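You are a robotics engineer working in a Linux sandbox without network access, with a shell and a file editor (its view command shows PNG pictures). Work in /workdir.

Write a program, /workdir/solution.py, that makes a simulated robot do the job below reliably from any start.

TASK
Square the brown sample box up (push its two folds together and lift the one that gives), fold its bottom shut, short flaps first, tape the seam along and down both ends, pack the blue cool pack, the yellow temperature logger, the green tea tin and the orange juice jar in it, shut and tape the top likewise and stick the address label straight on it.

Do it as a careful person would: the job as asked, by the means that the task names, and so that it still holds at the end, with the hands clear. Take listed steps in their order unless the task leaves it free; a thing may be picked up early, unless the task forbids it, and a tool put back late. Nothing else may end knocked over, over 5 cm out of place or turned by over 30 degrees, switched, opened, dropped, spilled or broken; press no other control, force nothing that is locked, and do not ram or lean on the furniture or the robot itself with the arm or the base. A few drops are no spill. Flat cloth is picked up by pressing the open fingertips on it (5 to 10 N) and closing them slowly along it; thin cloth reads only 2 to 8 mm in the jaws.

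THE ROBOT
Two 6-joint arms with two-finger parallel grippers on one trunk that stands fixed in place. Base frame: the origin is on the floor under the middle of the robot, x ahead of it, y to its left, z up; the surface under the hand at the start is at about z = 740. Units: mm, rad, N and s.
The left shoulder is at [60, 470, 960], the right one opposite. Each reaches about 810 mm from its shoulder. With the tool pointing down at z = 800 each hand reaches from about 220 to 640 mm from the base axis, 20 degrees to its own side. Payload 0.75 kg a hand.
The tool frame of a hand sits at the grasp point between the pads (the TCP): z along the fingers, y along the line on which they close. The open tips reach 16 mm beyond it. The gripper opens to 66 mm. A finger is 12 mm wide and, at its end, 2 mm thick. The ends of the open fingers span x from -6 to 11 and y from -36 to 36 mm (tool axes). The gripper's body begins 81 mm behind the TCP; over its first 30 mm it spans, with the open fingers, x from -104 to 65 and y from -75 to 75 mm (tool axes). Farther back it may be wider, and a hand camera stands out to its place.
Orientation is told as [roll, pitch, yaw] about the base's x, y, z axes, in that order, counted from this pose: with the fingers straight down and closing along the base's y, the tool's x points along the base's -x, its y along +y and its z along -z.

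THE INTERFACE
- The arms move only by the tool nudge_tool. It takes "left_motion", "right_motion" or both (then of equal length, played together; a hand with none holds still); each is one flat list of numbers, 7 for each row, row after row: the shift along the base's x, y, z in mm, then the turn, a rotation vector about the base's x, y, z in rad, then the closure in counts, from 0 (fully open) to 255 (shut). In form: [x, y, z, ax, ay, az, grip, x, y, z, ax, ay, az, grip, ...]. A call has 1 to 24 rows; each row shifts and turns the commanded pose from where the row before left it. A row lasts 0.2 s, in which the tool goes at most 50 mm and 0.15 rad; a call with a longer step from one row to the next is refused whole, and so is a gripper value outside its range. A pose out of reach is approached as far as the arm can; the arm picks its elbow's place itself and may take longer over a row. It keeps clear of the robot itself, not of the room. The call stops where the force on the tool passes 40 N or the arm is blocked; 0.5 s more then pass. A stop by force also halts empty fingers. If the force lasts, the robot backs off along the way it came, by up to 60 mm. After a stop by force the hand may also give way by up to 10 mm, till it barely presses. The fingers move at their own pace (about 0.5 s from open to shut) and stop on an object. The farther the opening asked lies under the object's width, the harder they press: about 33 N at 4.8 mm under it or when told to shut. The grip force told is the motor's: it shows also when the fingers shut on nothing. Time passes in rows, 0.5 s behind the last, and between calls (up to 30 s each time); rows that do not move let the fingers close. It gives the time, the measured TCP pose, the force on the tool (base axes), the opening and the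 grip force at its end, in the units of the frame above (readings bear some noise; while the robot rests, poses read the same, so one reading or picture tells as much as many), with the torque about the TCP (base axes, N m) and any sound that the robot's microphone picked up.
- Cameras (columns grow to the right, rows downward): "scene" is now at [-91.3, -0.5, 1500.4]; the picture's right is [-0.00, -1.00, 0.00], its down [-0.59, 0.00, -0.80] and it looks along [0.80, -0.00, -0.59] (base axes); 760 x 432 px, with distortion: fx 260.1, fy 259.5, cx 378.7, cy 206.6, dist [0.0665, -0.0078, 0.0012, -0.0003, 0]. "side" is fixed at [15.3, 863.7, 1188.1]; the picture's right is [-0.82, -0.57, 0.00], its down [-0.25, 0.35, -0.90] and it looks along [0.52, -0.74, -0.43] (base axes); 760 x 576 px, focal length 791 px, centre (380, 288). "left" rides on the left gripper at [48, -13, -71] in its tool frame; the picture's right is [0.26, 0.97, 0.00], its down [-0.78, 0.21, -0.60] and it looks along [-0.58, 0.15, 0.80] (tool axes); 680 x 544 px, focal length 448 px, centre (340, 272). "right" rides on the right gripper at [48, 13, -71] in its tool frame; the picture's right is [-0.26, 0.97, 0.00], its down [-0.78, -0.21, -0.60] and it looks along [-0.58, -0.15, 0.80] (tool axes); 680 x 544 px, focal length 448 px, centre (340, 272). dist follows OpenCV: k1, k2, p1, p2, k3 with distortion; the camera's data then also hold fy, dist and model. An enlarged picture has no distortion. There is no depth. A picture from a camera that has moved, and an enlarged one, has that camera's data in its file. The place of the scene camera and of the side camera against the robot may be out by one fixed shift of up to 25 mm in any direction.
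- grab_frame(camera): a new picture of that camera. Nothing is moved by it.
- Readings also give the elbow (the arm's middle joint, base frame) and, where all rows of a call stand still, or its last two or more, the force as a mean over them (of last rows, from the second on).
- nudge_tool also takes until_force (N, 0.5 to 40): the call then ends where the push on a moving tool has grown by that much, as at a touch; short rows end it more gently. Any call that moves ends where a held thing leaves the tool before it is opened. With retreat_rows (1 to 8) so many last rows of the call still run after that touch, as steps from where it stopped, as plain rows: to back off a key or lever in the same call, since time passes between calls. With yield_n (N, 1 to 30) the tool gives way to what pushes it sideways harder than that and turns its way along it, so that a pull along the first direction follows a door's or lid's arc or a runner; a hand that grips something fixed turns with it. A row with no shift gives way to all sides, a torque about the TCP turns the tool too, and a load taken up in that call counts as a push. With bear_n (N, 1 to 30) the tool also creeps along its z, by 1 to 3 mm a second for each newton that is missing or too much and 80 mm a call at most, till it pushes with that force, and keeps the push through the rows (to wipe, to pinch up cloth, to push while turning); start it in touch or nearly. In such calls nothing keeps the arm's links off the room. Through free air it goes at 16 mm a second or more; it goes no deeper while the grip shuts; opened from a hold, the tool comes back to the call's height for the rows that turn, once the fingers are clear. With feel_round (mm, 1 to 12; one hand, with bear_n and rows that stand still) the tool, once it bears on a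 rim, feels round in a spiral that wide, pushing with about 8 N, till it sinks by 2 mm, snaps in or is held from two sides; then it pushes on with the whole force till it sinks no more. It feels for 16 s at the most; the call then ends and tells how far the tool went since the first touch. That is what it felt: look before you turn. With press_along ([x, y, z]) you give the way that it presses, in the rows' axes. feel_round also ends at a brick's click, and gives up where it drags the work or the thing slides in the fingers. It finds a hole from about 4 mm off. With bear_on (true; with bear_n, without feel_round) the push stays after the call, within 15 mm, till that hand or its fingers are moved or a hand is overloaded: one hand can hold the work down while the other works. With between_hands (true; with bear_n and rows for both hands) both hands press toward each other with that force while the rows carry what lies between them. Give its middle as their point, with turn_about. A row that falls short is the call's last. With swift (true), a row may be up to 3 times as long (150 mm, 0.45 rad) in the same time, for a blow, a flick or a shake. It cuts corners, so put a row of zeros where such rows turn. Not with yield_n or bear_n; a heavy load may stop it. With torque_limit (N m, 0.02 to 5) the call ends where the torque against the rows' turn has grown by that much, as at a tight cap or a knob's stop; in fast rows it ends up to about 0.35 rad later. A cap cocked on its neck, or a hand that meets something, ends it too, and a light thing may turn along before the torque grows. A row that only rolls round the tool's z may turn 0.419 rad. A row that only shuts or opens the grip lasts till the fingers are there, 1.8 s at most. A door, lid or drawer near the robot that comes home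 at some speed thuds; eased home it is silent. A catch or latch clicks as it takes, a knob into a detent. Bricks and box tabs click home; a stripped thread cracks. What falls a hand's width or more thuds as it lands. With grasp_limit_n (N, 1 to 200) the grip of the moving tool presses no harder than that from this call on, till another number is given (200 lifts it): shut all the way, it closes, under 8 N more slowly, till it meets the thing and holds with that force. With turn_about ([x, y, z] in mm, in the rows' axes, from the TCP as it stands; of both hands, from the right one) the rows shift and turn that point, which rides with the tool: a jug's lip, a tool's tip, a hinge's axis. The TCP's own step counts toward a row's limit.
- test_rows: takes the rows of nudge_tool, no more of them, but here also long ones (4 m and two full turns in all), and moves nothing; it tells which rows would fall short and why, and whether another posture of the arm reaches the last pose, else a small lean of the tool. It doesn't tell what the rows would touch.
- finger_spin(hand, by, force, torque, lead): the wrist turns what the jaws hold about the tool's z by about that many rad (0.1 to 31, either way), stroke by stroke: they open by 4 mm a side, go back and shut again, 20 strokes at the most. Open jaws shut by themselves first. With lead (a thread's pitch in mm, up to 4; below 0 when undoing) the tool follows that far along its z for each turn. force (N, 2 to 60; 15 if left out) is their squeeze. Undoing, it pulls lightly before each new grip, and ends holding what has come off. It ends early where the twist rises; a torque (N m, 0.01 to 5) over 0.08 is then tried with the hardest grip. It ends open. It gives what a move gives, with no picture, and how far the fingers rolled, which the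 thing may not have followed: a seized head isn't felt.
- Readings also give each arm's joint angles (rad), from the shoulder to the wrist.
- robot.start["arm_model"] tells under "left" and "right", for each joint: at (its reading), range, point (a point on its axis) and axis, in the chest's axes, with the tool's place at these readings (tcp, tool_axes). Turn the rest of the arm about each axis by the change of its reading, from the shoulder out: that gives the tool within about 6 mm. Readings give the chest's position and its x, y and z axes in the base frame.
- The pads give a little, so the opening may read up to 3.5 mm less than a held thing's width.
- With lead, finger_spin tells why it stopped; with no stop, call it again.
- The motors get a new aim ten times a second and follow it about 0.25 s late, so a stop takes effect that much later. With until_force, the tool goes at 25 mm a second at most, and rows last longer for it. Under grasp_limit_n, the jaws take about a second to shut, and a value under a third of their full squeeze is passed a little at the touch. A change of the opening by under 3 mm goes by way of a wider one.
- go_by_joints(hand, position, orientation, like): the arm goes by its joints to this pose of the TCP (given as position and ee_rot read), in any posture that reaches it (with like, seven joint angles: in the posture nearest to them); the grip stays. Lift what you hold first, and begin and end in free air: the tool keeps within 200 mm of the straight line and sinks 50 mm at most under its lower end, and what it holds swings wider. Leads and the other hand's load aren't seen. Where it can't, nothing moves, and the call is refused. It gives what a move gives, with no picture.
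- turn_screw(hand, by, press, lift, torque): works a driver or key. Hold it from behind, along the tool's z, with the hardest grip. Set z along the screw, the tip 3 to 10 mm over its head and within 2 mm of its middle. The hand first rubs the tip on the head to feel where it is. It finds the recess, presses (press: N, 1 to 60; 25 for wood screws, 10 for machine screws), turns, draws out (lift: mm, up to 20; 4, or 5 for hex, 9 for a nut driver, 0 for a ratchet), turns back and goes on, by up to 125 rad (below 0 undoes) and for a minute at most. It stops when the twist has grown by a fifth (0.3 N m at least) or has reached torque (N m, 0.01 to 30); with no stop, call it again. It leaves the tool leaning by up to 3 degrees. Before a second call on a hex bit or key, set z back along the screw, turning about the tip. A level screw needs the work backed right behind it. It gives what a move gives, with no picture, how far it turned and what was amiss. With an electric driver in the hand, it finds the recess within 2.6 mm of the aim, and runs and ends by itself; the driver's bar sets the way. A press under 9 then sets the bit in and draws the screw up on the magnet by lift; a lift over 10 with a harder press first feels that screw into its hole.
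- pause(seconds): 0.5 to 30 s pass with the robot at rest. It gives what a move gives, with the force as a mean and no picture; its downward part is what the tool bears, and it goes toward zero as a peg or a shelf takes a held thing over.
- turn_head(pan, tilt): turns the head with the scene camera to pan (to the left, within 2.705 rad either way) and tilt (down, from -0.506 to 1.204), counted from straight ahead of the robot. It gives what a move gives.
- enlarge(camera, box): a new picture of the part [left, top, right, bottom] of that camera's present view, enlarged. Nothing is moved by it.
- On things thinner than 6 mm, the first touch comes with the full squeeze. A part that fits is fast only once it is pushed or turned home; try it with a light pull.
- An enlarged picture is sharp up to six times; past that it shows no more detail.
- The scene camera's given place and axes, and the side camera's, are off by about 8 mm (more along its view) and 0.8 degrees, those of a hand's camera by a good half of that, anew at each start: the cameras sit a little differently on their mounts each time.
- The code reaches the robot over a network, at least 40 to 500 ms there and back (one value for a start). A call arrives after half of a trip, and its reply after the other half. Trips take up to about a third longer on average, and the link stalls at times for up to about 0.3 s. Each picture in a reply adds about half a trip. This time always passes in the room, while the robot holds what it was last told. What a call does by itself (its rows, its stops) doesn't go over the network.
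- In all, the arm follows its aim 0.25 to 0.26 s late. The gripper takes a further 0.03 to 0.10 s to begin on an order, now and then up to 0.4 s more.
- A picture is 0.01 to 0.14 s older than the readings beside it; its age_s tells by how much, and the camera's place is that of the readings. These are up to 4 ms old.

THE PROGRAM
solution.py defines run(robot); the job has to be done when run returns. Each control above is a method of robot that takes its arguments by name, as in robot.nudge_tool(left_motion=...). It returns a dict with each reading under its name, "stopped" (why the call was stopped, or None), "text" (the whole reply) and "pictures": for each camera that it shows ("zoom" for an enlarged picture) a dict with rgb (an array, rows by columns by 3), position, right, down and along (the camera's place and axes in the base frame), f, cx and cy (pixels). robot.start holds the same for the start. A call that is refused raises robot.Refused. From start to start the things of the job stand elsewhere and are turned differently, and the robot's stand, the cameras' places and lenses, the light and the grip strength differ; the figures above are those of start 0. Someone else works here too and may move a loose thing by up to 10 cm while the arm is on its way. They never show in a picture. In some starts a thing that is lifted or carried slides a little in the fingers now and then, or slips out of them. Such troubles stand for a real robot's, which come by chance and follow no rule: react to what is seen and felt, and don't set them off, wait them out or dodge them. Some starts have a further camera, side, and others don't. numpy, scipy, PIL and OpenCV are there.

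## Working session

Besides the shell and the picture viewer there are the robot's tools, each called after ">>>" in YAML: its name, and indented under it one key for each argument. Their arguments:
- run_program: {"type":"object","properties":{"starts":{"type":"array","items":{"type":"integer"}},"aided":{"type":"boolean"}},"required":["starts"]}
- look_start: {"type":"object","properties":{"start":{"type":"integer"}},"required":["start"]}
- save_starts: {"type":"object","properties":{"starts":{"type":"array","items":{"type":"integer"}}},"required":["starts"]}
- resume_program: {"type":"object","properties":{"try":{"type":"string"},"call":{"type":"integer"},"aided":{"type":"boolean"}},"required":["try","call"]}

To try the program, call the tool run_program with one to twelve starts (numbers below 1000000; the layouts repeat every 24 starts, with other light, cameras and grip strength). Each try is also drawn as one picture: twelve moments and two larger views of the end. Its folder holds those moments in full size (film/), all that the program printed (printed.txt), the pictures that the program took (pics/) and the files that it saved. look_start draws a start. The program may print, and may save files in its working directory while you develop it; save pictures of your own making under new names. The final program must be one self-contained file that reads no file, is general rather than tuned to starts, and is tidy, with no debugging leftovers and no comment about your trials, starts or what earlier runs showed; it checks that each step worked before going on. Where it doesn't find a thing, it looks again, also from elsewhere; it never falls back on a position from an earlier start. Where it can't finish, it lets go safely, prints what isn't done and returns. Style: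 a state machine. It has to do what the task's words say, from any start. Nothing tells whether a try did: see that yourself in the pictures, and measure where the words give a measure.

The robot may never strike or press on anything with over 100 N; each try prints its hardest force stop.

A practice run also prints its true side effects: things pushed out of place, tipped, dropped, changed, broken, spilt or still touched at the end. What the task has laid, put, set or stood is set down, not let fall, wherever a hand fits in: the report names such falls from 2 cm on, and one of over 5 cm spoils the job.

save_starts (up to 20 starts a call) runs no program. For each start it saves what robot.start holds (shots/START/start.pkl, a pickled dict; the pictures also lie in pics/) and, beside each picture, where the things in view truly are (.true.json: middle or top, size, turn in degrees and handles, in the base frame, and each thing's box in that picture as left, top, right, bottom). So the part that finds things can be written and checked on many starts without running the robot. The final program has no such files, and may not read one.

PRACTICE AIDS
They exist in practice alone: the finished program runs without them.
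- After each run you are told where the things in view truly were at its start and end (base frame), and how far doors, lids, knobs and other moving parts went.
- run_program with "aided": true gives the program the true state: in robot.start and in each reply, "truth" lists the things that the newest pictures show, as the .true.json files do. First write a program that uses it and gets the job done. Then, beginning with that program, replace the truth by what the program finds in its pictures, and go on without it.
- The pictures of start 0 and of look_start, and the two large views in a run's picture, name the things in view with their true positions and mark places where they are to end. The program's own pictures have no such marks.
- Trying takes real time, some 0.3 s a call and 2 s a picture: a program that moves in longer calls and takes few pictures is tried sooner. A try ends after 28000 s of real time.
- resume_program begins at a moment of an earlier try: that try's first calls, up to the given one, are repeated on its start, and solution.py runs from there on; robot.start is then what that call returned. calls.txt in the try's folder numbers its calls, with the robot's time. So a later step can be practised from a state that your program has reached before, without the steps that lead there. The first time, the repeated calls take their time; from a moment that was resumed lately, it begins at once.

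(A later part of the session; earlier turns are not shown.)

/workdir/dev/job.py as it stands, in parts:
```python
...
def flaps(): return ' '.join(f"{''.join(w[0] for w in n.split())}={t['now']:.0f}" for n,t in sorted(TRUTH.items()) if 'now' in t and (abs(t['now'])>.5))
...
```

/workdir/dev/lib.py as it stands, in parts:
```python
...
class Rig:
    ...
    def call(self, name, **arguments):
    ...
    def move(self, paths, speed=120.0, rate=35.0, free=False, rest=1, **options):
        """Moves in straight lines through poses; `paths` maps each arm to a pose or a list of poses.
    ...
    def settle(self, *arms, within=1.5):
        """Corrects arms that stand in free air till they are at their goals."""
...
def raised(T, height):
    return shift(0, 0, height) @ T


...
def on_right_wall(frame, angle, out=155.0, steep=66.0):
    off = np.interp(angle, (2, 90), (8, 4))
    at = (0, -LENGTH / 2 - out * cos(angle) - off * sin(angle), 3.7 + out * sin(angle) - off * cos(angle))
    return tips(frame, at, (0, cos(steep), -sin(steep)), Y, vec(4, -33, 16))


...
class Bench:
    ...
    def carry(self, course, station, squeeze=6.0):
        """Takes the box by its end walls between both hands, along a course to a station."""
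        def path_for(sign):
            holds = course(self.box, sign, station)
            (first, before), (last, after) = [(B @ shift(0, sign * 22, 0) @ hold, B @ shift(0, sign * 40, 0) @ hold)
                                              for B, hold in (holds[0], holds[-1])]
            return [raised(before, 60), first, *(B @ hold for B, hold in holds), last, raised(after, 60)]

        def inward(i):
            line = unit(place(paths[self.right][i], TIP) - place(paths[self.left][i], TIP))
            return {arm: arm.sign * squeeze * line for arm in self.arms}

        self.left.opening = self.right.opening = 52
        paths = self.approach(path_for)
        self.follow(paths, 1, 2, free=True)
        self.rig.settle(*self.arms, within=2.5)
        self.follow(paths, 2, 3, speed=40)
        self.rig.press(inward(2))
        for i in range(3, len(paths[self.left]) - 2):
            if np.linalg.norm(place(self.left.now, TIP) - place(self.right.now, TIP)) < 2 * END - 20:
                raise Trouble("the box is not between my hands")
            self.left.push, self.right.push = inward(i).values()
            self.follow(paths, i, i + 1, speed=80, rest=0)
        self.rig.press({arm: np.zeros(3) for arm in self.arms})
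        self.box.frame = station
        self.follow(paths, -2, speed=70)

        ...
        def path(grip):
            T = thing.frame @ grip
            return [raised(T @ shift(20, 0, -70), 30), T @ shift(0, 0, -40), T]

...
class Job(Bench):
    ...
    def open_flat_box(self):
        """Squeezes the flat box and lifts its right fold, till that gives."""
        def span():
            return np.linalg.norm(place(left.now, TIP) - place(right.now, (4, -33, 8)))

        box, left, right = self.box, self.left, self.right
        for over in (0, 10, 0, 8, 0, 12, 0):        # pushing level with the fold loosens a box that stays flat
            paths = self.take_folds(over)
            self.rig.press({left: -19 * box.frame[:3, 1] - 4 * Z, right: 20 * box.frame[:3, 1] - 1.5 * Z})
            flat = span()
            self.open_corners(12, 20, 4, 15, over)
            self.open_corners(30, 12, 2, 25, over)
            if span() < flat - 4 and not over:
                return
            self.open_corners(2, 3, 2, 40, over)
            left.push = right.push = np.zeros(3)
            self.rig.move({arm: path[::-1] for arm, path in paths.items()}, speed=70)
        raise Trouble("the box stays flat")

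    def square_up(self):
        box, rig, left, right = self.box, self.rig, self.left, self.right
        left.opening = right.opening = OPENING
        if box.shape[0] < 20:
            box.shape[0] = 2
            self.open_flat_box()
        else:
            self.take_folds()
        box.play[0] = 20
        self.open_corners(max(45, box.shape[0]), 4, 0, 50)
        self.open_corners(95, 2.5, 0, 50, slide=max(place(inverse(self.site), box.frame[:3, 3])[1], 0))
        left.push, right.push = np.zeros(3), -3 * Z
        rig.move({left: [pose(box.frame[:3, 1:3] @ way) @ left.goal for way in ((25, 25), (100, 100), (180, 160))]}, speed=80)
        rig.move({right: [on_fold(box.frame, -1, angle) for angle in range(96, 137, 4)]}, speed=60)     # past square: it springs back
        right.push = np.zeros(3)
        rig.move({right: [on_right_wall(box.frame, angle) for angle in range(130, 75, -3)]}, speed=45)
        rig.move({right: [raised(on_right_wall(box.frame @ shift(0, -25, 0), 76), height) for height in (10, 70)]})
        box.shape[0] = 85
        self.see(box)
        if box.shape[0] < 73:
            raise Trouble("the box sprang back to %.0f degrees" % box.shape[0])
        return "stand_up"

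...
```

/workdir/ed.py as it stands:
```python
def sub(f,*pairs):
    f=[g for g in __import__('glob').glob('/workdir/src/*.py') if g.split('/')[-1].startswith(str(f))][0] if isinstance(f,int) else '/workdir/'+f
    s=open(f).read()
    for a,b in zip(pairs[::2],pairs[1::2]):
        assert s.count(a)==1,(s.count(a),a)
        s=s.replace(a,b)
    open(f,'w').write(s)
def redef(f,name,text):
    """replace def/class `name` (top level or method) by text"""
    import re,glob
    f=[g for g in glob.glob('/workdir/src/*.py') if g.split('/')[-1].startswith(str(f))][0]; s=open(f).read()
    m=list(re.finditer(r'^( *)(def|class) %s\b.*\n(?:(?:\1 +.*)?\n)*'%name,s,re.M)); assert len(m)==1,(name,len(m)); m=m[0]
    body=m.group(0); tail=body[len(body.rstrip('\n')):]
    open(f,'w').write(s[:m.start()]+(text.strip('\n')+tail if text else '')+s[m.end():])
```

```bash
cd /workdir && ./lg 041_0 56 61 b | cut -c1-220; ./tw 041_9 62 92;  ./lg 041_9 61 66 b | cut -c1-220; ./lg 041_9 83 90 b | cut -c1-220
```

```text
56 86 l tip [  0.1 125.5   2.8] off [ 0.  -0.3  0.8] r[ 0.1 -0.3 -0.1] F[-5.3  2.3  4.5] w66 q4 0.87 | r tip [   5.4 -256.8   11. ] off [ 5.2 -2.   3.6] r[ 0.4 -0.4 -0.6] F[-7.5 -8.7  1. ] w66 q4 0.85
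57 88 l tip [  1.8 125.6   2.6] off [ 1.7 -0.5  0.6] r[ 0.3 -0.6  0.1] F[ 1.2 21.7 11.6] w66 q4 0.87 | r tip [   8.5 -255.3   14.2] off [ 8.5 -1.   6.8] r[-0.2 -0.9 -0.1] F[-13.  -29.4   1. ] w66 q4 0.87
58 91 l tip [  2.1 125.7   2.6] off [ 2.1 -0.4  0.6] r[ 0.2 -0.6  0.4] F[-1.5 22.2 12.2] w66 q4 0.87 | r tip [  10.9 -252.3   40.4] off [11.1  0.2  3.2] r[-0.3 -0.7 -0.1] F[ -7.1 -26.   -1.5] w66 q4 0.94
59 95 l tip [  2.5 126.2   2.8] off [ 2.6 -0.   0.8] r[ 0.1 -0.5  0.1] F[-3.5 14.4  8.6] w66 q4 0.87 | r tip [   7.7 -233.5   93. ] off [7.9 0.8 5.8] r[ 0.2 -0.8 -0.3] F[ -3.4 -13.4   0.7] w66 q4 1.08
60 96 l tip [  1.3 126.9   3.2] off [ 1.5  0.9 -2.8] r[ 0.3 -0.3 -0. ] F[ 8.3  2.6 -5.2] w66 q4 0.88 | r tip [   5.9 -210.8  122.2] off [ 5.5 -2.8 -0.1] r[ 0.1 -0.2 -0.5] F[ -8.3 -12.9   1.1] w66 q4 1.22
61 101 l tip [ -2.1 -16.    6.5] off [-2.   0.4 -1.4] r[ 0.2 -0.1 -0.1] F[-6.2  3.5  2.8] w66 q4 1.00 | r tip [   4.1 -215.1  173.2] off [4.5 1.8 3.7] r[ 0.2 -0.3 -0.6] F[3.3 1.6 1. ] w66 q4 1.34
62 nudge 88 bw=178 lw=2 |  box [361, 13, 742] yaw -93 tilt 0 
63 nudge 90 bw=178 lw=2 |  box [361, 13, 742] yaw -92 tilt 0 
64 nudge 93 bw=178 lw=2 |  box [362, 13, 750] yaw -92 tilt 4 
65 nudge 96 bw=178 lw=2 |  box [363, 16, 764] yaw -92 tilt 11 
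66 nudge 101 bw=178 lw=2 |  box [362, 14, 742] yaw -93 tilt 0 
67 nudge 104 bw=178 lw=2 |  box [362, 13, 742] yaw -93 tilt 0 
68 nudge 105 bw=178 lw=2 |  box [362, 13, 742] yaw -93 tilt 0 
69 enlar 0 bw=178 lw=2 |  box [362, 13, 742] yaw -93 tilt 0 
70 nudge 107 bw=178 lw=2 |  box [362, 13, 742] yaw -93 tilt 0 
71 nudge 108 bw=178 lw=2 |  box [362, 13, 742] yaw -93 tilt 0 
72 nudge 110 bw=178 lw=2 |  box [362, 17, 742] yaw -92 tilt 0 
73 nudge 112 bw=178 lw=2 |  box [361, 5, 742] yaw -92 tilt 0 
74 nudge 115 bw=178 lw=2 |  box [361, 5, 742] yaw -92 tilt 0 
75 nudge 119 bw=178 lw=2 |  box [361, 5, 742] yaw -92 tilt 0 
76 nudge 124 bw=178 lw=2 |  box [361, 5, 742] yaw -92 tilt 0 
77 nudge 126 bw=178 lw=2 |  box [361, 3, 742] yaw -92 tilt 0 
78 nudge 127 bw=178 lw=2 |  box [361, 3, 742] yaw -92 tilt 0 
79 enlar 0 bw=178 lw=2 |  box [361, 3, 742] yaw -92 tilt 0 
80 nudge 128 bw=178 lw=2 |  box [361, 3, 742] yaw -92 tilt 0 
81 enlar 0 bw=178 lw=2 |  box [361, 3, 742] yaw -92 tilt 0 
82 nudge 131 bw=178 lw=2 |  box [361, 3, 742] yaw -92 tilt 0 
83 nudge 132 bw=178 lw=2 |  box [361, 3, 742] yaw -92 tilt 0 
84 nudge 134 bw=178 lw=2 |  box [359, 8, 742] yaw -91 tilt 0 
85 nudge 136 bw=178 lw=2 |  box [360, 8, 743] yaw -91 tilt 0 
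86 nudge 139 bw=168 lw=12 |  box [361, 7, 743] yaw -91 tilt 0 
87 nudge 142 bw=149 lw=31 |  box [360, 6, 743] yaw -91 tilt 0 
88 nudge 144 bw=135 lw=45 |  box [359, 7, 743] yaw -91 tilt 1 
89 nudge 148 bw=82 lw=98 |  box [356, -126, 747] yaw -90 tilt 2 
90 nudge 152 bw=151 lw=29 |  box [357, -40, 742] yaw -91 tilt 0 
91 nudge 155 bw=151 lw=29 |  box [357, -40, 742] yaw -91 tilt 0 
92 nudge 160 bw=151 lw=29 |  box [357, -40, 742] yaw -91 tilt 0 
61 86 l tip [  1.2 129.6   3.2] off [ 1.1 -1.6  1.2] r[-0.3  0.2 -0.1] F[-3.7  3.5  2.9] w66 q4 0.48 | r tip [  -0.7 -262.4    7.2] off [-0.7  0.7 -0.1] r[0.2 0.1 0.1] F[1.1 0.3 3.2] w66 q4 0.50
62 88 l tip [  1.5 123.9   3.3] off [ 1.4 -1.9  1.3] r[-0.3  0.2 -0.3] F[-2.6  3.3  3.3] w66 q4 0.48 | r tip [  -1.  -257.8    6.8] off [-1.1 -2.1 -0.5] r[-0.2  0.1 -0.1] F[-4.7 -4.4  2.3] w66 q4 0.50
63 90 l tip [  4.5 122.9   3.7] off [ 4.4 -3.1  1.8] r[-0.6 -1.  -0.9] F[-1.2 22.6 10.4] w66 q4 0.46 | r tip [   0.8 -256.9    7.7] off [ 0.8 -1.2  0.4] r[-0.4 -0.1 -0.4] F[ -6.5 -25.    1.4] w66 q4 0.51
64 93 l tip [  5.1 122.7   3.9] off [ 4.9 -3.3  2. ] r[-0.6 -0.9 -0.5] F[-2.7 24.7  7.5] w66 q4 0.46 | r tip [   4.1 -256.    35.9] off [ 4.  -1.8 -1.3] r[-0.3 -0.4 -0.5] F[ -1.1 -22.7  -4.2] w66 q4 0.58
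65 96 l tip [  6.3 124.4   3.8] off [ 6.3 -1.7  1.8] r[-0.5 -1.1 -0.7] F[-0.5 16.7  7.8] w66 q4 0.46 | r tip [   4.2 -247.9   82.3] off [  3.7 -12.4  -4.8] r[-1.7  0.2 -0.6] F[ -2.6 -24.   -1.8] w66 q4 0.76
66 101 l tip [  6.  124.2   3.8] off [ 5.9 -1.9  1.9] r[-0.5 -1.  -0.8] F[-1.3  4.7  5.9] w66 q4 0.47 | r tip [   0.5 -256.6    8.5] off [0.6 1.  1.2] r[ 0.2  0.  -0.2] F[ 1.5 -0.2  2.2] w66 q4 0.51
83 132 l tip [ -0.1 130.5   2.6] off [-0.1 -0.6  0.6] r[0.1 0.2 0. ] F[-7.   5.6  6.3] w66 q4 0.46 | r tip [  -0.9 -262.4    7.6] off [-0.9  0.7  0.2] r[0.1 0.1 0.4] F[ 1.1 -0.4  3.2] w66 q4 0.51
84 134 l tip [  1.  124.7   2.7] off [ 1.  -1.1  0.7] r[ 0.1 -0.1  0.1] F[-3.1  3.9  4.9] w66 q4 0.45 | r tip [   0.5 -256.7    7.2] off [ 0.4 -1.  -0.2] r[-0.2  0.4  0.1] F[-4.6 -5.1  1.4] w66 q4 0.52
85 136 l tip [  2.5 123.8   2.8] off [ 2.5 -2.1  0.8] r[ 0.1 -0.5  0.2] F[-0.9 22.2  6.4] w66 q4 0.45 | r tip [   1.9 -255.8    7.5] off [ 1.9 -0.2  0.1] r[-0.4 -0.   0.1] F[ -5.5 -24.9   1.5] w66 q4 0.52
86 139 l tip [  2.8 123.6   2.7] off [ 2.7 -2.3  0.7] r[-0.  -0.3  0.4] F[-4.  24.9  6.7] w66 q4 0.45 | r tip [   4.2 -253.5   37.4] off [4.2 0.7 0.2] r[-0.2 -0.7 -0. ] F[ -1.9 -20.8  -3.5] w66 q4 0.59
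87 142 l tip [  2.9 123.3   2.7] off [ 2.8 -2.6  0.7] r[-0.1 -0.3  0.2] F[ 0.  14.2  6.4] w66 q4 0.45 | r tip [   1.9 -236.1   87.6] off [ 1.9 -0.5  0.5] r[-0.2 -0.3 -0.2] F[ -0.6 -14.    0.1] w66 q4 0.76
88 144 l tip [  1.6 124.8   3.6] off [ 1.6 -1.  -2.4] r[0.3 0.1 0.2] F[ 3.5  2.9 -6.8] w66 q4 0.46 | r tip [   1.6 -210.2  121. ] off [ 1.6 -1.3 -1.2] r[-0.5  0.2 -0.3] F[-0.4 -6.9 -0.9] w66 q4 0.89
89 148 l tip [-0.7 -9.6  7.8] off [-0.7 -0.7 -0. ] r[0.2 0.2 0.1] F[-2.5  6.2  1.8] w66 q4 0.63 | r tip [   1.5 -208.1  172.4] off [1.6 2.3 3. ] r[ 0.4 -0.5  0.1] F[-3.5 -6.4  0.2] w66 q4 1.02
90 152 l tip [  0.4 303.7 168.4] off [ 0.4 -0.4  0.5] r[-0.  0.  0.] F[ 4.5 -3.7 -3.1] w66 q4 0.90 | r tip [  1.8 -73.7 172.8] off [1.9 3.7 3.4] r[ 0.5 -0.6  0.2] F[-3.  -1.9  0.8] w66 q4 1.02
```

```bash
cd /workdir && cat > /tmp/e.py <<'E'
import sys; sys.path.insert(0,'/workdir')
from ed import *
sub(60,'''        left.push, right.push = np.zeros(3), -3 * Z
''','''        right.push = -3 * Z
        rig.move({right: raised(right.goal, -5)}, rest=2)
        left.push = np.zeros(3)
''','range(96, 137, 4)','range(104, 137, 4)',
'''        self.rig.settle(*self.arms, within=2.5)
        self.rig.move({arm: raised(path[2]''','''        self.rig.settle(*self.arms, within=2.5)
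        self.left.push = -3 * Z
        self.rig.move({arm: raised(path[2]''','(0, 10, 0, 8, 0, 12, 0)','(0, 0, 8, 0, 6, 0, 10, 0)')
E
python3 /tmp/e.py && ./b dev/job.py; grep == runs/041_start*/notes.txt
```

```text
runs/041_start0/notes.txt:== survey lying call 0 t 0 cpu 1
runs/041_start0/notes.txt:== make_room lying call 46 t 72 cpu 8
runs/041_start0/notes.txt:== square_up lying call 48 t 74 cpu 8
runs/041_start3/notes.txt:== survey lying call 0 t 0 cpu 1
runs/041_start3/notes.txt:== make_room lying call 46 t 83 cpu 9
runs/041_start3/notes.txt:== square_up lying call 56 t 101 cpu 11
runs/041_start9/notes.txt:== survey lying call 0 t 0 cpu 1
runs/041_start9/notes.txt:== make_room lying call 46 t 65 cpu 8
runs/041_start9/notes.txt:== square_up lying call 56 t 78 cpu 9
```

>>> run_program:
  starts: [3,0,9]
  aided: true

```text
start 3: the program ran to its end; ended at 220 s after 121 calls; force stops 0; side effects: none; picture: runs/042_start3/film.png
truly, at the start (base frame, mm): brown sample box middle [415.0, 170.0, 742.0], turned -90.0 degrees; blue cool pack middle [585.0, 454.0, 752.0], turned 176.0 degrees; brown sample box inside top [370.0, 170.0, 828.0], turned -90.0 degrees; yellow temperature logger middle [416.0, 466.0, 750.0], turned -163.0 degrees; green tea tin middle [301.0, 328.0, 760.0], turned 100.0 degrees; orange juice jar middle [407.0, 358.0, 770.0], turned 14.0 degrees; address label middle [410.0, -390.0, 815.0], turned -90.0 degrees; brown sample box back bottom flap middle [321.0, 0.0, 752.0], turned to 0.0 degrees (shut 90.0, open 0.0); brown sample box back wall middle [415.0, 0.0, 752.0], turned to 178.0 degrees (shut 90.0, open 0.0); brown sample box back top flap middle [509.0, 0.0, 752.0], turned to 0.0 degrees (shut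 90.0, open 0.0); brown sample box front bottom flap middle [321.0, 170.0, 742.0], turned to 0.0 degrees (shut 90.0, open 0.0); brown sample box left bottom flap middle [325.0, 205.0, 749.0], turned to 0.0 degrees (shut 90.0, open 0.0); brown sample box left wall middle [415.0, 205.0, 749.0], turned to 2.0 degrees (shut 90.0, open 0.0); red tape gun middle [424.0, -233.0, 769.0], turned 5.0 degrees; brown sample box front top flap middle [509.0, 170.0, 742.0], turned to 0.0 degrees (shut 90.0, open 0.0); brown sample box left top flap middle [505.0, 205.0, 749.0], turned to 0.0 degrees (shut 90.0, open 0.0)
truly, at the end (base frame, mm): brown sample box middle [324.0, 27.0, 742.0], turned -74.0 degrees; blue cool pack middle [585.0, 454.0, 752.0], turned 176.0 degrees; brown sample box inside top [281.0, 15.0, 828.0], turned -74.0 degrees; yellow temperature logger middle [416.0, 466.0, 750.0], turned -163.0 degrees; green tea tin middle [301.0, 328.0, 760.0], turned 100.0 degrees; orange juice jar middle [407.0, 358.0, 770.0], turned 14.0 degrees; address label middle [410.0, -390.0, 815.0], turned -90.0 degrees; label feeder middle [436.0, -390.0, 777.0], turned -90.0 degrees; brown sample box right bottom flap middle [291.0, -186.0, 782.0], turned to 1.2 degrees (shut 90.0, open 0.0); red tape gun middle [426.0, -237.0, 769.0], turned 6.0 degrees; brown sample box back bottom flap middle [275.0, -143.0, 825.0], turned to -1.2 degrees (shut 90.0, open 0.0)
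truly, parts that move: brown sample box back bottom flap turns from 90 (shut) to 0 (open) degrees: 0 at the start, -1.2 to 0 on the way, -1.2 at the end; brown sample box back wall turns from 90 (shut) to 0 (open) degrees: 178 at the start, 45 to 178 on the way, 152.5 at the end; brown sample box back top flap turns from 90 (shut) to 0 (open) degrees: 0 at the start, 0 to 0 on the way, 0 at the end; brown sample box front bottom flap turns from 90 (shut) to 0 (open) degrees: 0 at the start, 0 to 1.2 on the way, 1.2 at the end; brown sample box left bottom flap turns from 90 (shut) to 0 (open) degrees: 0 at the start, -0.6 to 0 on the way, -0.6 at the end; brown sample box left wall turns from 90 (shut) to 0 (open) degrees: 2 at the start, 2 to 135 on the way, 27.5 at the end; brown sample box front top flap turns from 90 (shut) to 0 (open) degrees: 0 at the start, 0 to 0.5 on the way, 0.4 at the end; brown sample box left top flap turns from 90 (shut) to 0 (open) degrees: 0 at the start, 0 to 0 on the way, -0 at the end
ended in stand_up bottom call 121
EXC Trouble('I cannot find the box') [('main', 1831), ('stand_up', 1508), ('_s', 1801), ('see', 1210)]
real 168 cpu 16

start 0: the program ran to its end; ended at 113 s after 64 calls; force stops 0; side effects: none; picture: runs/042_start0/film.png
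truly, at the start (base frame, mm): brown sample box middle [489.0, 138.0, 742.0], turned -100.0 degrees; blue cool pack middle [582.0, 355.0, 752.0], turned 25.0 degrees; brown sample box inside top [445.0, 146.0, 828.0], turned -100.0 degrees; yellow temperature logger middle [520.0, 529.0, 750.0], turned -2.0 degrees; green tea tin middle [444.0, 345.0, 760.0], turned -58.0 degrees; orange juice jar middle [375.0, 510.0, 770.0], turned 165.0 degrees; address label middle [561.0, -421.0, 815.0], turned -66.0 degrees; brown sample box back bottom flap middle [367.0, -13.0, 752.0], turned to 0.0 degrees (shut 90.0, open 0.0); brown sample box right bottom flap middle [364.0, -48.0, 745.0], turned to -0.0 degrees (shut 90.0, open 0.0); brown sample box back wall middle [459.0, -29.0, 752.0], turned to 178.0 degrees (shut 90.0, open 0.0); brown sample box back top flap middle [551.0, -45.0, 752.0], turned to 0.0 degrees (shut 90.0, open 0.0); brown sample box front bottom flap middle [396.0, 155.0, 742.0], turned to 0.0 degrees (shut 90.0, open 0.0); brown sample box left bottom flap middle [406.0, 189.0, 749.0], turned to 0.0 degrees (shut 90.0, open 0.0); brown sample box left wall middle [495.0, 173.0, 749.0], turned to 2.0 degrees (shut 90.0, open 0.0); brown sample box front top flap middle [581.0, 122.0, 742.0], turned to 0.0 degrees (shut 90.0, open 0.0); brown sample box left top flap middle [583.0, 157.0, 749.0], turned to 0.0 degrees (shut 90.0, open 0.0)
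truly, at the end (base frame, mm): brown sample box middle [469.0, 22.0, 742.0], turned -98.0 degrees; blue cool pack middle [582.0, 355.0, 752.0], turned 25.0 degrees; brown sample box inside top [424.0, 28.0, 828.0], turned -98.0 degrees; yellow temperature logger middle [520.0, 529.0, 750.0], turned -2.0 degrees; green tea tin middle [444.0, 345.0, 760.0], turned -58.0 degrees; orange juice jar middle [375.0, 510.0, 770.0], turned 165.0 degrees; address label middle [561.0, -421.0, 815.0], turned -66.0 degrees; brown sample box back wall middle [460.0, -35.0, 905.0], turned to 110.0 degrees (shut 90.0, open 0.0); brown sample box right wall middle [447.0, -127.0, 823.0], turned to 70.0 degrees (shut 90.0, open 0.0); brown sample box back top flap middle [553.0, -49.0, 905.0], turned to 0.0 degrees (shut 90.0, open 0.0); brown sample box back bottom flap middle [367.0, -22.0, 905.0], turned to 0.0 degrees (shut 90.0, open 0.0); brown sample box right top flap middle [536.0, -140.0, 823.0], turned to -0.0 degrees (shut 90.0, open 0.0); brown sample box right bottom flap middle [358.0, -114.0, 823.0], turned to -0.0 degrees (shut 90.0, open 0.0); brown sample box left wall middle [482.0, 114.0, 824.0], turned to 70.0 degrees (shut 90.0, open 0.0); brown sample box left top flap middle [571.0, 101.0, 824.0], turned to 0.0 degrees (shut 90.0, open 0.0); brown sample box left bottom flap middle [393.0, 127.0, 824.0], turned to 0.0 degrees (shut 90.0, open 0.0)
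truly, parts that move: brown sample box back bottom flap turns from 90 (shut) to 0 (open) degrees: 0 at the start, 0 to 0 on the way, 0 at the end; brown sample box right bottom flap turns from 90 (shut) to 0 (open) degrees: -0 at the start, -0 to -0 on the way, -0 at the end; brown sample box back wall turns from 90 (shut) to 0 (open) degrees: 178 at the start, 45 to 178 on the way, 110 at the end; brown sample box back top flap turns from 90 (shut) to 0 (open) degrees: 0 at the start, 0 to 0 on the way, 0 at the end; brown sample box front bottom flap turns from 90 (shut) to 0 (open) degrees: 0 at the start, 0 to 0.1 on the way, 0 at the end; brown sample box left bottom flap turns from 90 (shut) to 0 (open) degrees: 0 at the start, 0 to 0 on the way, 0 at the end; brown sample box left wall turns from 90 (shut) to 0 (open) degrees: 2 at the start, 2 to 135 on the way, 70 at the end; brown sample box front top flap turns from 90 (shut) to 0 (open) degrees: 0 at the start, 0 to 0.3 on the way, 0.3 at the end
ended in square_up lying call 64
EXC Trouble('the box sprang back to 70 degrees') [('main', 1831), ('square_up', 1502)]
real 92 cpu 8

start 9: the program ran to its end; ended at 120 s after 73 calls; force stops 0; side effects: none; picture: runs/042_start9/film.png
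truly, at the start (base frame, mm): brown sample box middle [380.0, 17.0, 742.0], turned -94.0 degrees; blue cool pack middle [487.0, 307.0, 752.0], turned 177.0 degrees; brown sample box inside top [336.0, 20.0, 828.0], turned -94.0 degrees; yellow temperature logger middle [428.0, 439.0, 750.0], turned 36.0 degrees; green tea tin middle [298.0, 250.0, 760.0], turned 47.0 degrees; orange juice jar middle [451.0, 192.0, 770.0], turned 19.0 degrees; address label middle [454.0, -576.0, 815.0], turned -57.0 degrees; brown sample box back bottom flap middle [274.0, -146.0, 752.0], turned to 0.0 degrees (shut 90.0, open 0.0); brown sample box left wall middle [383.0, 52.0, 749.0], turned to 2.0 degrees (shut 90.0, open 0.0); brown sample box left bottom flap middle [293.0, 58.0, 749.0], turned to 0.0 degrees (shut 90.0, open 0.0); brown sample box back wall middle [368.0, -153.0, 752.0], turned to 178.0 degrees (shut 90.0, open 0.0); brown sample box front bottom flap middle [287.0, 24.0, 742.0], turned to 0.0 degrees (shut 90.0, open 0.0); brown sample box left top flap middle [472.0, 45.0, 749.0], turned to 0.0 degrees (shut 90.0, open 0.0); brown sample box front top flap middle [474.0, 10.0, 742.0], turned to 0.0 degrees (shut 90.0, open 0.0); brown sample box back top flap middle [461.0, -160.0, 752.0], turned to 0.0 degrees (shut 90.0, open 0.0)
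truly, at the end (base frame, mm): brown sample box middle [355.0, -107.0, 742.0], turned -91.0 degrees; blue cool pack middle [487.0, 307.0, 752.0], turned 177.0 degrees; brown sample box inside top [311.0, -106.0, 828.0], turned -91.0 degrees; yellow temperature logger middle [428.0, 439.0, 750.0], turned 36.0 degrees; green tea tin middle [298.0, 250.0, 760.0], turned 47.0 degrees; orange juice jar middle [451.0, 192.0, 770.0], turned 19.0 degrees; address label middle [454.0, -576.0, 815.0], turned -57.0 degrees; brown sample box back wall middle [354.0, -172.0, 902.0], turned to 112.7 degrees (shut 90.0, open 0.0); brown sample box right wall middle [352.0, -261.0, 821.0], turned to 67.3 degrees (shut 90.0, open 0.0); brown sample box back top flap middle [448.0, -174.0, 902.0], turned to 0.0 degrees (shut 90.0, open 0.0); brown sample box back bottom flap middle [260.0, -170.0, 902.0], turned to 0.0 degrees (shut 90.0, open 0.0); brown sample box right top flap middle [442.0, -263.0, 821.0], turned to -0.0 degrees (shut 90.0, open 0.0); brown sample box right bottom flap middle [262.0, -259.0, 821.0], turned to 0.0 degrees (shut 90.0, open 0.0); brown sample box left wall middle [357.0, -18.0, 823.0], turned to 67.3 degrees (shut 90.0, open 0.0); brown sample box left top flap middle [447.0, -19.0, 823.0], turned to 0.0 degrees (shut 90.0, open 0.0); brown sample box left bottom flap middle [267.0, -16.0, 823.0], turned to 0.0 degrees (shut 90.0, open 0.0)
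truly, parts that move: brown sample box back bottom flap turns from 90 (shut) to 0 (open) degrees: 0 at the start, 0 to 0 on the way, 0 at the end; brown sample box left wall turns from 90 (shut) to 0 (open) degrees: 2 at the start, 2 to 134.2 on the way, 67.3 at the end; brown sample box left bottom flap turns from 90 (shut) to 0 (open) degrees: 0 at the start, 0 to 0 on the way, 0 at the end; brown sample box back wall turns from 90 (shut) to 0 (open) degrees: 178 at the start, 45.8 to 178 on the way, 112.7 at the end; brown sample box front bottom flap turns from 90 (shut) to 0 (open) degrees: 0 at the start, 0 to 0.2 on the way, 0.2 at the end; brown sample box left top flap turns from 90 (shut) to 0 (open) degrees: 0 at the start, 0 to 0 on the way, 0 at the end; brown sample box front top flap turns from 90 (shut) to 0 (open) degrees: 0 at the start, 0 to 0.2 on the way, 0.2 at the end; brown sample box back top flap turns from 90 (shut) to 0 (open) degrees: 0 at the start, 0 to 0 on the way, 0 at the end
ended in square_up lying call 73
EXC Trouble('the box sprang back to 68 degrees') [('main', 1831), ('square_up', 1502)]
real 104 cpu 12
```

```bash
cd /workdir && ./tw 042_3 69 93; ./lg 042_3 70 75 b | cut -c1-8,100-220; ./tw 042_0 59 64; ./lg 042_0 59 64 b | cut -c1-8,100-220; tail -7 runs/042_start3/notes.txt | cut -c1-200; ./tw 034_14 68 78
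```

```text
69 nudge 126 bw=136 lw=44 |  box [348, 138, 744] yaw -85 tilt 1 
70 nudge 131 bw=82 lw=98 |  box [362, 0, 748] yaw -84 tilt 3 
71 nudge 132 bw=81 lw=99 |  box [362, 0, 747] yaw -84 tilt 3 
72 nudge 137 bw=84 lw=96 |  box [362, -1, 742] yaw -84 tilt 0 
73 nudge 140 bw=45 lw=135 |  box [361, 4, 742] yaw -84 tilt 0 
74 nudge 145 bw=109 lw=71 |  box [361, 18, 742] yaw -84 tilt 0 
75 nudge 147 bw=109 lw=71 |  box [361, 18, 742] yaw -84 tilt 0 
76 enlar 0 bw=109 lw=71 rw=71 |  box [361, 18, 742] yaw -84 tilt 0 
77 pause 149 bw=109 lw=71 rw=71 |  box [361, 18, 742] yaw -84 tilt 0 
78 nudge 153 bw=128 lw=52 rw=52 |  box [361, 22, 742] yaw -83 tilt 0 
79 enlar 0 bw=128 lw=52 |  box [361, 22, 742] yaw -83 tilt 0 
80 nudge 155 bw=131 lw=49 |  box [360, 22, 742] yaw -84 tilt 0 
81 enlar 0 bw=131 lw=49 |  box [360, 22, 742] yaw -84 tilt 0 
82 nudge 157 bw=138 lw=42 |  box [360, 22, 742] yaw -83 tilt 0 
83 enlar 0 bw=138 lw=42 |  box [360, 22, 742] yaw -83 tilt 0 
84 nudge 159 bw=178 lbf=-1 lw=2 |  box [335, 50, 760] yaw -77 tilt 7 
85 nudge 160 bw=178 lbf=-1 lw=2 |  box [335, 50, 760] yaw -77 tilt 7 
86 nudge 162 bw=178 lbf=-1 lw=2 |  box [335, 50, 760] yaw -77 tilt 7 
87 nudge 163 bw=178 lbf=-1 lw=2 |  box [335, 50, 760] yaw -77 tilt 7 
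88 nudge 164 bw=178 lbf=-1 lw=2 rbf=1 |  box [335, 50, 760] yaw -77 tilt 7 
89 nudge 166 bw=178 lbf=-1 lw=2 rbf=1 |  box [335, 50, 760] yaw -77 tilt 7 
90 nudge 167 bw=178 lbf=-1 lw=2 rbf=1 |  box [335, 50, 760] yaw -77 tilt 7 
91 nudge 169 bw=154 lbf=-1 lw=26 rbf=1 |  box [338, 43, 742] yaw -78 tilt 0 
92 nudge 171 bw=154 lbf=-1 lw=26 rbf=1 |  box [338, 43, 742] yaw -78 tilt 0 
93 nudge 172 bw=154 lbf=-1 lw=26 rbf=1 |  box [338, 43, 742] yaw -78 tilt 0 
70 131 l | r tip [  -0.1 -213.3  173.4] off [-0.5  3.7  3.9] r[ 0.6 -0.5 -0.3] F[1.2 0.9 1.1] w66 q4 1.18
71 132 l.82 | r tip [ -0.1 -71.5 172.2] off [-0.7  6.   7.8] r[ 1.4 -0.6 -0. ] F[-1.6 -1.8 13.3] w66 q4 1.16
72 137 l | r tip [ -0.5 -72.1 169.5] off [-1.1  5.4  5. ] r[ 1.1 -0.3  0. ] F[-0.2 -0.5 11.9] w66 q4 1.16
73 140 l | r tip [ -2.1  15.7 120.4] off [-1.7 -3.3 -7.3] r[-0.6  0.3 -0.2] F[-5.1 -6.9  1.6] w66 q4 0.94
74 145 l | r tip [   0.2 -131.6  166.7] off [0.1 0.2 0.3] r[ 0.3 -0.2  0.2] F[ 2.6  2.3 -2.1] w66 q4 0.94
75 147 l | r tip [  -1.6 -156.8  235.7] off [-1.6 -0.1 -0.7] r[-0.  -0.1  0.1] F[-1.2  1.  -3.5] w66 q4 1.15
59 nudge 99 bw=82 lw=98 |  box [464, 4, 746] yaw -98 tilt 2 
60 nudge 103 bw=85 lw=95 |  box [464, 4, 742] yaw -98 tilt 0 
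61 nudge 106 bw=45 lw=135 |  box [465, 10, 742] yaw -98 tilt 0 
62 nudge 111 bw=110 lw=70 |  box [469, 22, 742] yaw -98 tilt 0 
63 nudge 112 bw=110 lw=70 |  box [469, 22, 742] yaw -98 tilt 0 
64 enlar 0 bw=110 lw=70 rw=70 |  box [469, 22, 742] yaw -98 tilt 0 
59 99 l 9 | r tip [  1.1 -73.9 171.3] off [1.7 3.3 6.8] r[ 0.9 -0.4  0.2] F[ 6.8  6.2 13.8] w66 q4 1.31
60 103 l42 | r tip [  1.1 -75.3 169.1] off [1.4 2.  4.6] r[ 0.6 -0.4  0.4] F[ 2.9  3.2 10.7] w66 q4 1.31
61 106 l42 | r tip [ -0.3  16.2 120.2] off [-0.7 -2.6 -7.5] r[-0.7  0.6  0.2] F[ -8.8 -10.4   2.2] w66 q4 1.13
62 111 l| r tip [   2.4 -129.9  166.3] off [ 2.7  1.5 -0.1] r[ 0.  -0.1  0.3] F[ 7.7  6.1 -0.2] w66 q4 0.95
63 112 l| r tip [   5.1 -155.3  238.2] off [5.3 0.7 1.8] r[0.2 0.  0.3] F[-0.8 -0.8 -3.6] w66 q4 1.14
  76 see box q 0.51 moved 15.7 [349.3  20.9] 6.4 [82.1  0.   0.   0.   0. ] br[-85.9  12.2  -8.1] ba[ 78.1 -44.2  -8.8] le[ -2.9 105.7  -8.4] ri[  -4.9 -137.8   -8.5] bw=109 lw=71 rw=71
== stand_up lying call 77 t 149 cpu 12
  79 see box q 0.51 moved 26.1 [327.2  22.6] 6.7 [73.6  0.   0.   0.   0. ] br[-83.2  24.2 -30.3] ba[ 53.8 -81.5 -30. ] le[-14.2  93.6 -30.3] bw=128 lw=52
  81 see box q 0.92 moved 51.6 [355.5  27. ] 6.0 [49.5  0.   0.   0.   0. ] br[-66.4  54.4  -0.7] ba[ 65.6 -56.1  -0.3] le[  0.6 120.8  -0.6] bw=131 lw=49
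  83 see box q 0.90 moved 13.0 [355.7  27.3] 7.1 [41.9  0.   0.   0.   0. ] br[-58.4  62.2  -0.5] ba[ 58.6 -63.7   0. ] le[  1.6 120.6  -0.6] bw=138 lw=42
    90 press l 6N off [-0.6 -2.3  0.7] F [-2.9  2.   2.2] r 6N off [-5.   3.2  1.3] F [-4.9 -0.1 13.6]
    96 press l 0N off [ 0.7  0.  -0.3] F [-1.9  0.6  2.7] r 0N off [-9.7 -1.7 -4.2] F [-5.1  0.6  8. ]
68 nudge 119 bw=121 lw=59 rw=59 |  box [380, 122, 744] yaw -78 tilt 1 
69 nudge 122 bw=82 lw=98 rw=98 |  box [386, 81, 746] yaw -78 tilt 2 
70 nudge 126 bw=83 lw=97 rw=97 |  box [386, 81, 742] yaw -78 tilt 0 
71 nudge 129 bw=45 fbf=1 lw=135 rw=135 |  box [389, 49, 742] yaw -79 tilt 0 
72 nudge 135 bw=102 lw=78 rw=78 |  box [391, 37, 742] yaw -79 tilt 0 
73 enlar 0 bw=102 lw=78 rw=78 |  box [391, 37, 742] yaw -79 tilt 0 
74 pause 137 bw=102 lw=78 rw=78 |  box [391, 37, 742] yaw -79 tilt 0 
75 nudge 141 bw=102 lw=78 rw=78 |  box [391, 37, 742] yaw -79 tilt 0 
76 enlar 0 bw=102 lw=78 rw=78 |  box [391, 37, 742] yaw -79 tilt 0 
77 nudge 143 bw=102 lw=78 rw=78 |  box [391, 37, 742] yaw -79 tilt 0 
78 nudge 144 bw=102 lw=78 rw=78 |  box [391, 37, 742] yaw -79 tilt 0 
```

```bash
cd /workdir && cat > dev/x1.py <<'E'
def start_hook(job):
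    rig,right,box=job.rig,job.right,job.box
    right.push=np.zeros(3)
    for a in range(128,60,-6):
        rig.move({right:[on_right_wall(box.frame,b) for b in (a+3,a)]},speed=45); print(a,flaps(),round(TRUTH['brown sample box']['centre'][1]),end=' | ')
    job.state='done'
E
./b dev/job.py dev/x1.py
```

```text
(no output)
```

>>> resume_program:
  try: "042_start0"
  call: 61
  aided: true

```text
start 0: the program ran to its end; ended at 121 s after 12 calls; force stops 0; side effects: none; picture: runs/043_start0/film.png
truly, at the start (base frame, mm): brown sample box middle [489.0, 138.0, 742.0], turned -100.0 degrees; blue cool pack middle [582.0, 355.0, 752.0], turned 25.0 degrees; brown sample box inside top [445.0, 146.0, 828.0], turned -100.0 degrees; yellow temperature logger middle [520.0, 529.0, 750.0], turned -2.0 degrees; green tea tin middle [444.0, 345.0, 760.0], turned -58.0 degrees; orange juice jar middle [375.0, 510.0, 770.0], turned 165.0 degrees; address label middle [561.0, -421.0, 815.0], turned -66.0 degrees; brown sample box back bottom flap middle [367.0, -13.0, 752.0], turned to 0.0 degrees (shut 90.0, open 0.0); brown sample box right bottom flap middle [364.0, -48.0, 745.0], turned to -0.0 degrees (shut 90.0, open 0.0); brown sample box back wall middle [459.0, -29.0, 752.0], turned to 178.0 degrees (shut 90.0, open 0.0); brown sample box back top flap middle [551.0, -45.0, 752.0], turned to 0.0 degrees (shut 90.0, open 0.0); brown sample box front bottom flap middle [396.0, 155.0, 742.0], turned to 0.0 degrees (shut 90.0, open 0.0); brown sample box left bottom flap middle [406.0, 189.0, 749.0], turned to 0.0 degrees (shut 90.0, open 0.0); brown sample box left wall middle [495.0, 173.0, 749.0], turned to 2.0 degrees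 (shut 90.0, open 0.0); brown sample box front top flap middle [581.0, 122.0, 742.0], turned to 0.0 degrees (shut 90.0, open 0.0); brown sample box left top flap middle [583.0, 157.0, 749.0], turned to 0.0 degrees (shut 90.0, open 0.0)
truly, at the end (base frame, mm): brown sample box middle [469.0, 24.0, 742.0], turned -98.0 degrees; blue cool pack middle [582.0, 355.0, 752.0], turned 25.0 degrees; brown sample box inside top [425.0, 30.0, 828.0], turned -98.0 degrees; yellow temperature logger middle [520.0, 529.0, 750.0], turned -2.0 degrees; green tea tin middle [444.0, 345.0, 760.0], turned -58.0 degrees; orange juice jar middle [375.0, 510.0, 770.0], turned 165.0 degrees; address label middle [561.0, -421.0, 815.0], turned -66.0 degrees; brown sample box right wall middle [448.0, -127.0, 822.0], turned to 68.7 degrees (shut 90.0, open 0.0); brown sample box right bottom flap middle [359.0, -115.0, 822.0], turned to -0.0 degrees (shut 90.0, open 0.0); brown sample box back wall middle [461.0, -37.0, 904.0], turned to 111.3 degrees (shut 90.0, open 0.0); brown sample box right top flap middle [537.0, -139.0, 822.0], turned to -0.0 degrees (shut 90.0, open 0.0); brown sample box back bottom flap middle [368.0, -24.0, 904.0], turned to 0.0 degrees (shut 90.0, open 0.0); brown sample box back top flap middle [554.0, -50.0, 904.0], turned to 0.0 degrees (shut 90.0, open 0.0); brown sample box left wall middle [482.0, 114.0, 824.0], turned to 68.7 degrees (shut 90.0, open 0.0); brown sample box left top flap middle [571.0, 102.0, 824.0], turned to 0.0 degrees (shut 90.0, open 0.0); red tape gun middle [616.0, -206.0, 769.0], turned 15.0 degrees
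truly, parts that move: brown sample box back bottom flap turns from 90 (shut) to 0 (open) degrees: 0 at the start, 0 to 0 on the way, 0 at the end; brown sample box right bottom flap turns from 90 (shut) to 0 (open) degrees: -0 at the start, -0 to -0 on the way, -0 at the end; brown sample box back wall turns from 90 (shut) to 0 (open) degrees: 178 at the start, 45 to 178 on the way, 111.3 at the end; brown sample box back top flap turns from 90 (shut) to 0 (open) degrees: 0 at the start, 0 to 0 on the way, 0 at the end; brown sample box front bottom flap turns from 90 (shut) to 0 (open) degrees: 0 at the start, 0 to 0.1 on the way, 0 at the end; brown sample box left bottom flap turns from 90 (shut) to 0 (open) degrees: 0 at the start, 0 to 0 on the way, 0 at the end; brown sample box left wall turns from 90 (shut) to 0 (open) degrees: 2 at the start, 2 to 135 on the way, 68.7 at the end; brown sample box front top flap turns from 90 (shut) to 0 (open) degrees: 0 at the start, 0 to 0.3 on the way, 0.3 at the end
128 bw=57 lw=123 22 | 122 bw=64 lw=116 23 | 116 bw=71 lw=109 24 | 110 bw=77 lw=103 24 | 104 bw=84 lw=96 24 | 98 bw=90 lw=90 24 | 92 bw=96 lw=84 24 | 86 bw=102 lw=78 24 | 80 bw=107 lw=73 24 | 74 bw=109 lw=71 24 | 68 bw=110 lw=70 24 | 62 bw=111 lw=69 24 | ended in done lying call 73
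real 10 cpu 1
```

```bash
cd /workdir && cat > dev/x1.py <<'E'
def start_hook(job):
    rig,right,box=job.rig,job.right,job.box
    def back(F):
        right.push=np.zeros(3)
        for a in (110,92,80,68):
            rig.move({right:[on_right_wall(F,b) for b in (a+9,a+6,a+3,a)]},speed=45); print(a,flaps(),round(TRUTH['brown sample box']['centre'][1]),end=' | ')
        print()
    rig.call('pause',seconds=8); print(flaps()); back(box.frame)
    job.state='done'
E
./b dev/job.py dev/x1.py
```

```text
(no output)
```

>>> resume_program:
  try: "042_start0"
  call: 61
  aided: true

```text
start 0: the program ran to its end; ended at 122 s after 5 calls; force stops 0; side effects: none; picture: runs/044_start0/film.png
truly, at the start (base frame, mm): brown sample box middle [489.0, 138.0, 742.0], turned -100.0 degrees; blue cool pack middle [582.0, 355.0, 752.0], turned 25.0 degrees; brown sample box inside top [445.0, 146.0, 828.0], turned -100.0 degrees; yellow temperature logger middle [520.0, 529.0, 750.0], turned -2.0 degrees; green tea tin middle [444.0, 345.0, 760.0], turned -58.0 degrees; orange juice jar middle [375.0, 510.0, 770.0], turned 165.0 degrees; address label middle [561.0, -421.0, 815.0], turned -66.0 degrees; brown sample box back bottom flap middle [367.0, -13.0, 752.0], turned to 0.0 degrees (shut 90.0, open 0.0); brown sample box right bottom flap middle [364.0, -48.0, 745.0], turned to -0.0 degrees (shut 90.0, open 0.0); brown sample box back wall middle [459.0, -29.0, 752.0], turned to 178.0 degrees (shut 90.0, open 0.0); brown sample box back top flap middle [551.0, -45.0, 752.0], turned to 0.0 degrees (shut 90.0, open 0.0); brown sample box front bottom flap middle [396.0, 155.0, 742.0], turned to 0.0 degrees (shut 90.0, open 0.0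); brown sample box left bottom flap middle [406.0, 189.0, 749.0], turned to 0.0 degrees (shut 90.0, open 0.0); brown sample box left wall middle [495.0, 173.0, 749.0], turned to 2.0 degrees (shut 90.0, open 0.0); brown sample box front top flap middle [581.0, 122.0, 742.0], turned to 0.0 degrees (shut 90.0, open 0.0); brown sample box left top flap middle [583.0, 157.0, 749.0], turned to 0.0 degrees (shut 90.0, open 0.0)
truly, at the end (base frame, mm): brown sample box middle [467.0, 13.0, 742.0], turned -98.0 degrees; blue cool pack middle [582.0, 355.0, 752.0], turned 25.0 degrees; yellow temperature logger middle [520.0, 529.0, 750.0], turned -2.0 degrees; green tea tin middle [444.0, 345.0, 760.0], turned -58.0 degrees; orange juice jar middle [375.0, 510.0, 770.0], turned 165.0 degrees; address label middle [561.0, -421.0, 815.0], turned -66.0 degrees; brown sample box right wall middle [450.0, -104.0, 829.0], turned to 92.3 degrees (shut 90.0, open 0.0); brown sample box right bottom flap middle [361.0, -92.0, 828.0], turned to -0.0 degrees (shut 90.0, open 0.0); brown sample box right top flap middle [539.0, -117.0, 828.0], turned to -0.0 degrees (shut 90.0, open 0.0); brown sample box back wall middle [468.0, 20.0, 915.0], turned to 87.7 degrees (shut 90.0, open 0.0); brown sample box back bottom flap middle [375.0, 33.0, 915.0], turned to 0.0 degrees (shut 90.0, open 0.0); brown sample box back top flap middle [561.0, 7.0, 915.0], turned to 0.0 degrees (shut 90.0, open 0.0); brown sample box left wall middle [484.0, 137.0, 829.0], turned to 92.3 degrees (shut 90.0, open 0.0); brown sample box left top flap middle [573.0, 124.0, 829.0], turned to 0.0 degrees (shut 90.0, open 0.0); brown sample box left bottom flap middle [395.0, 150.0, 829.0], turned to 0.0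 degrees (shut 90.0, open 0.0); red tape gun middle [616.0, -206.0, 769.0], turned 15.0 degrees
truly, parts that move: brown sample box back bottom flap turns from 90 (shut) to 0 (open) degrees: 0 at the start, 0 to 0 on the way, 0 at the end; brown sample box right bottom flap turns from 90 (shut) to 0 (open) degrees: -0 at the start, -0 to -0 on the way, -0 at the end; brown sample box back wall turns from 90 (shut) to 0 (open) degrees: 178 at the start, 45 to 178 on the way, 87.7 at the end; brown sample box back top flap turns from 90 (shut) to 0 (open) degrees: 0 at the start, 0 to 0 on the way, 0 at the end; brown sample box front bottom flap turns from 90 (shut) to 0 (open) degrees: 0 at the start, 0 to 0 on the way, 0 at the end; brown sample box left bottom flap turns from 90 (shut) to 0 (open) degrees: 0 at the start, 0 to 0 on the way, 0 at the end; brown sample box left wall turns from 90 (shut) to 0 (open) degrees: 2 at the start, 2 to 135 on the way, 92.3 at the end; brown sample box front top flap turns from 90 (shut) to 0 (open) degrees: 0 at the start, 0 to 0.3 on the way, 0.3 at the end
bw=45 lw=135 rw=135
110 bw=72 lw=108 rw=108 13 | 92 bw=87 lw=93 rw=93 13 | 80 bw=88 lw=92 rw=92 13 | 68 bw=88 lw=92 rw=92 13 | 
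ended in done lying call 66
real 10 cpu 1
```

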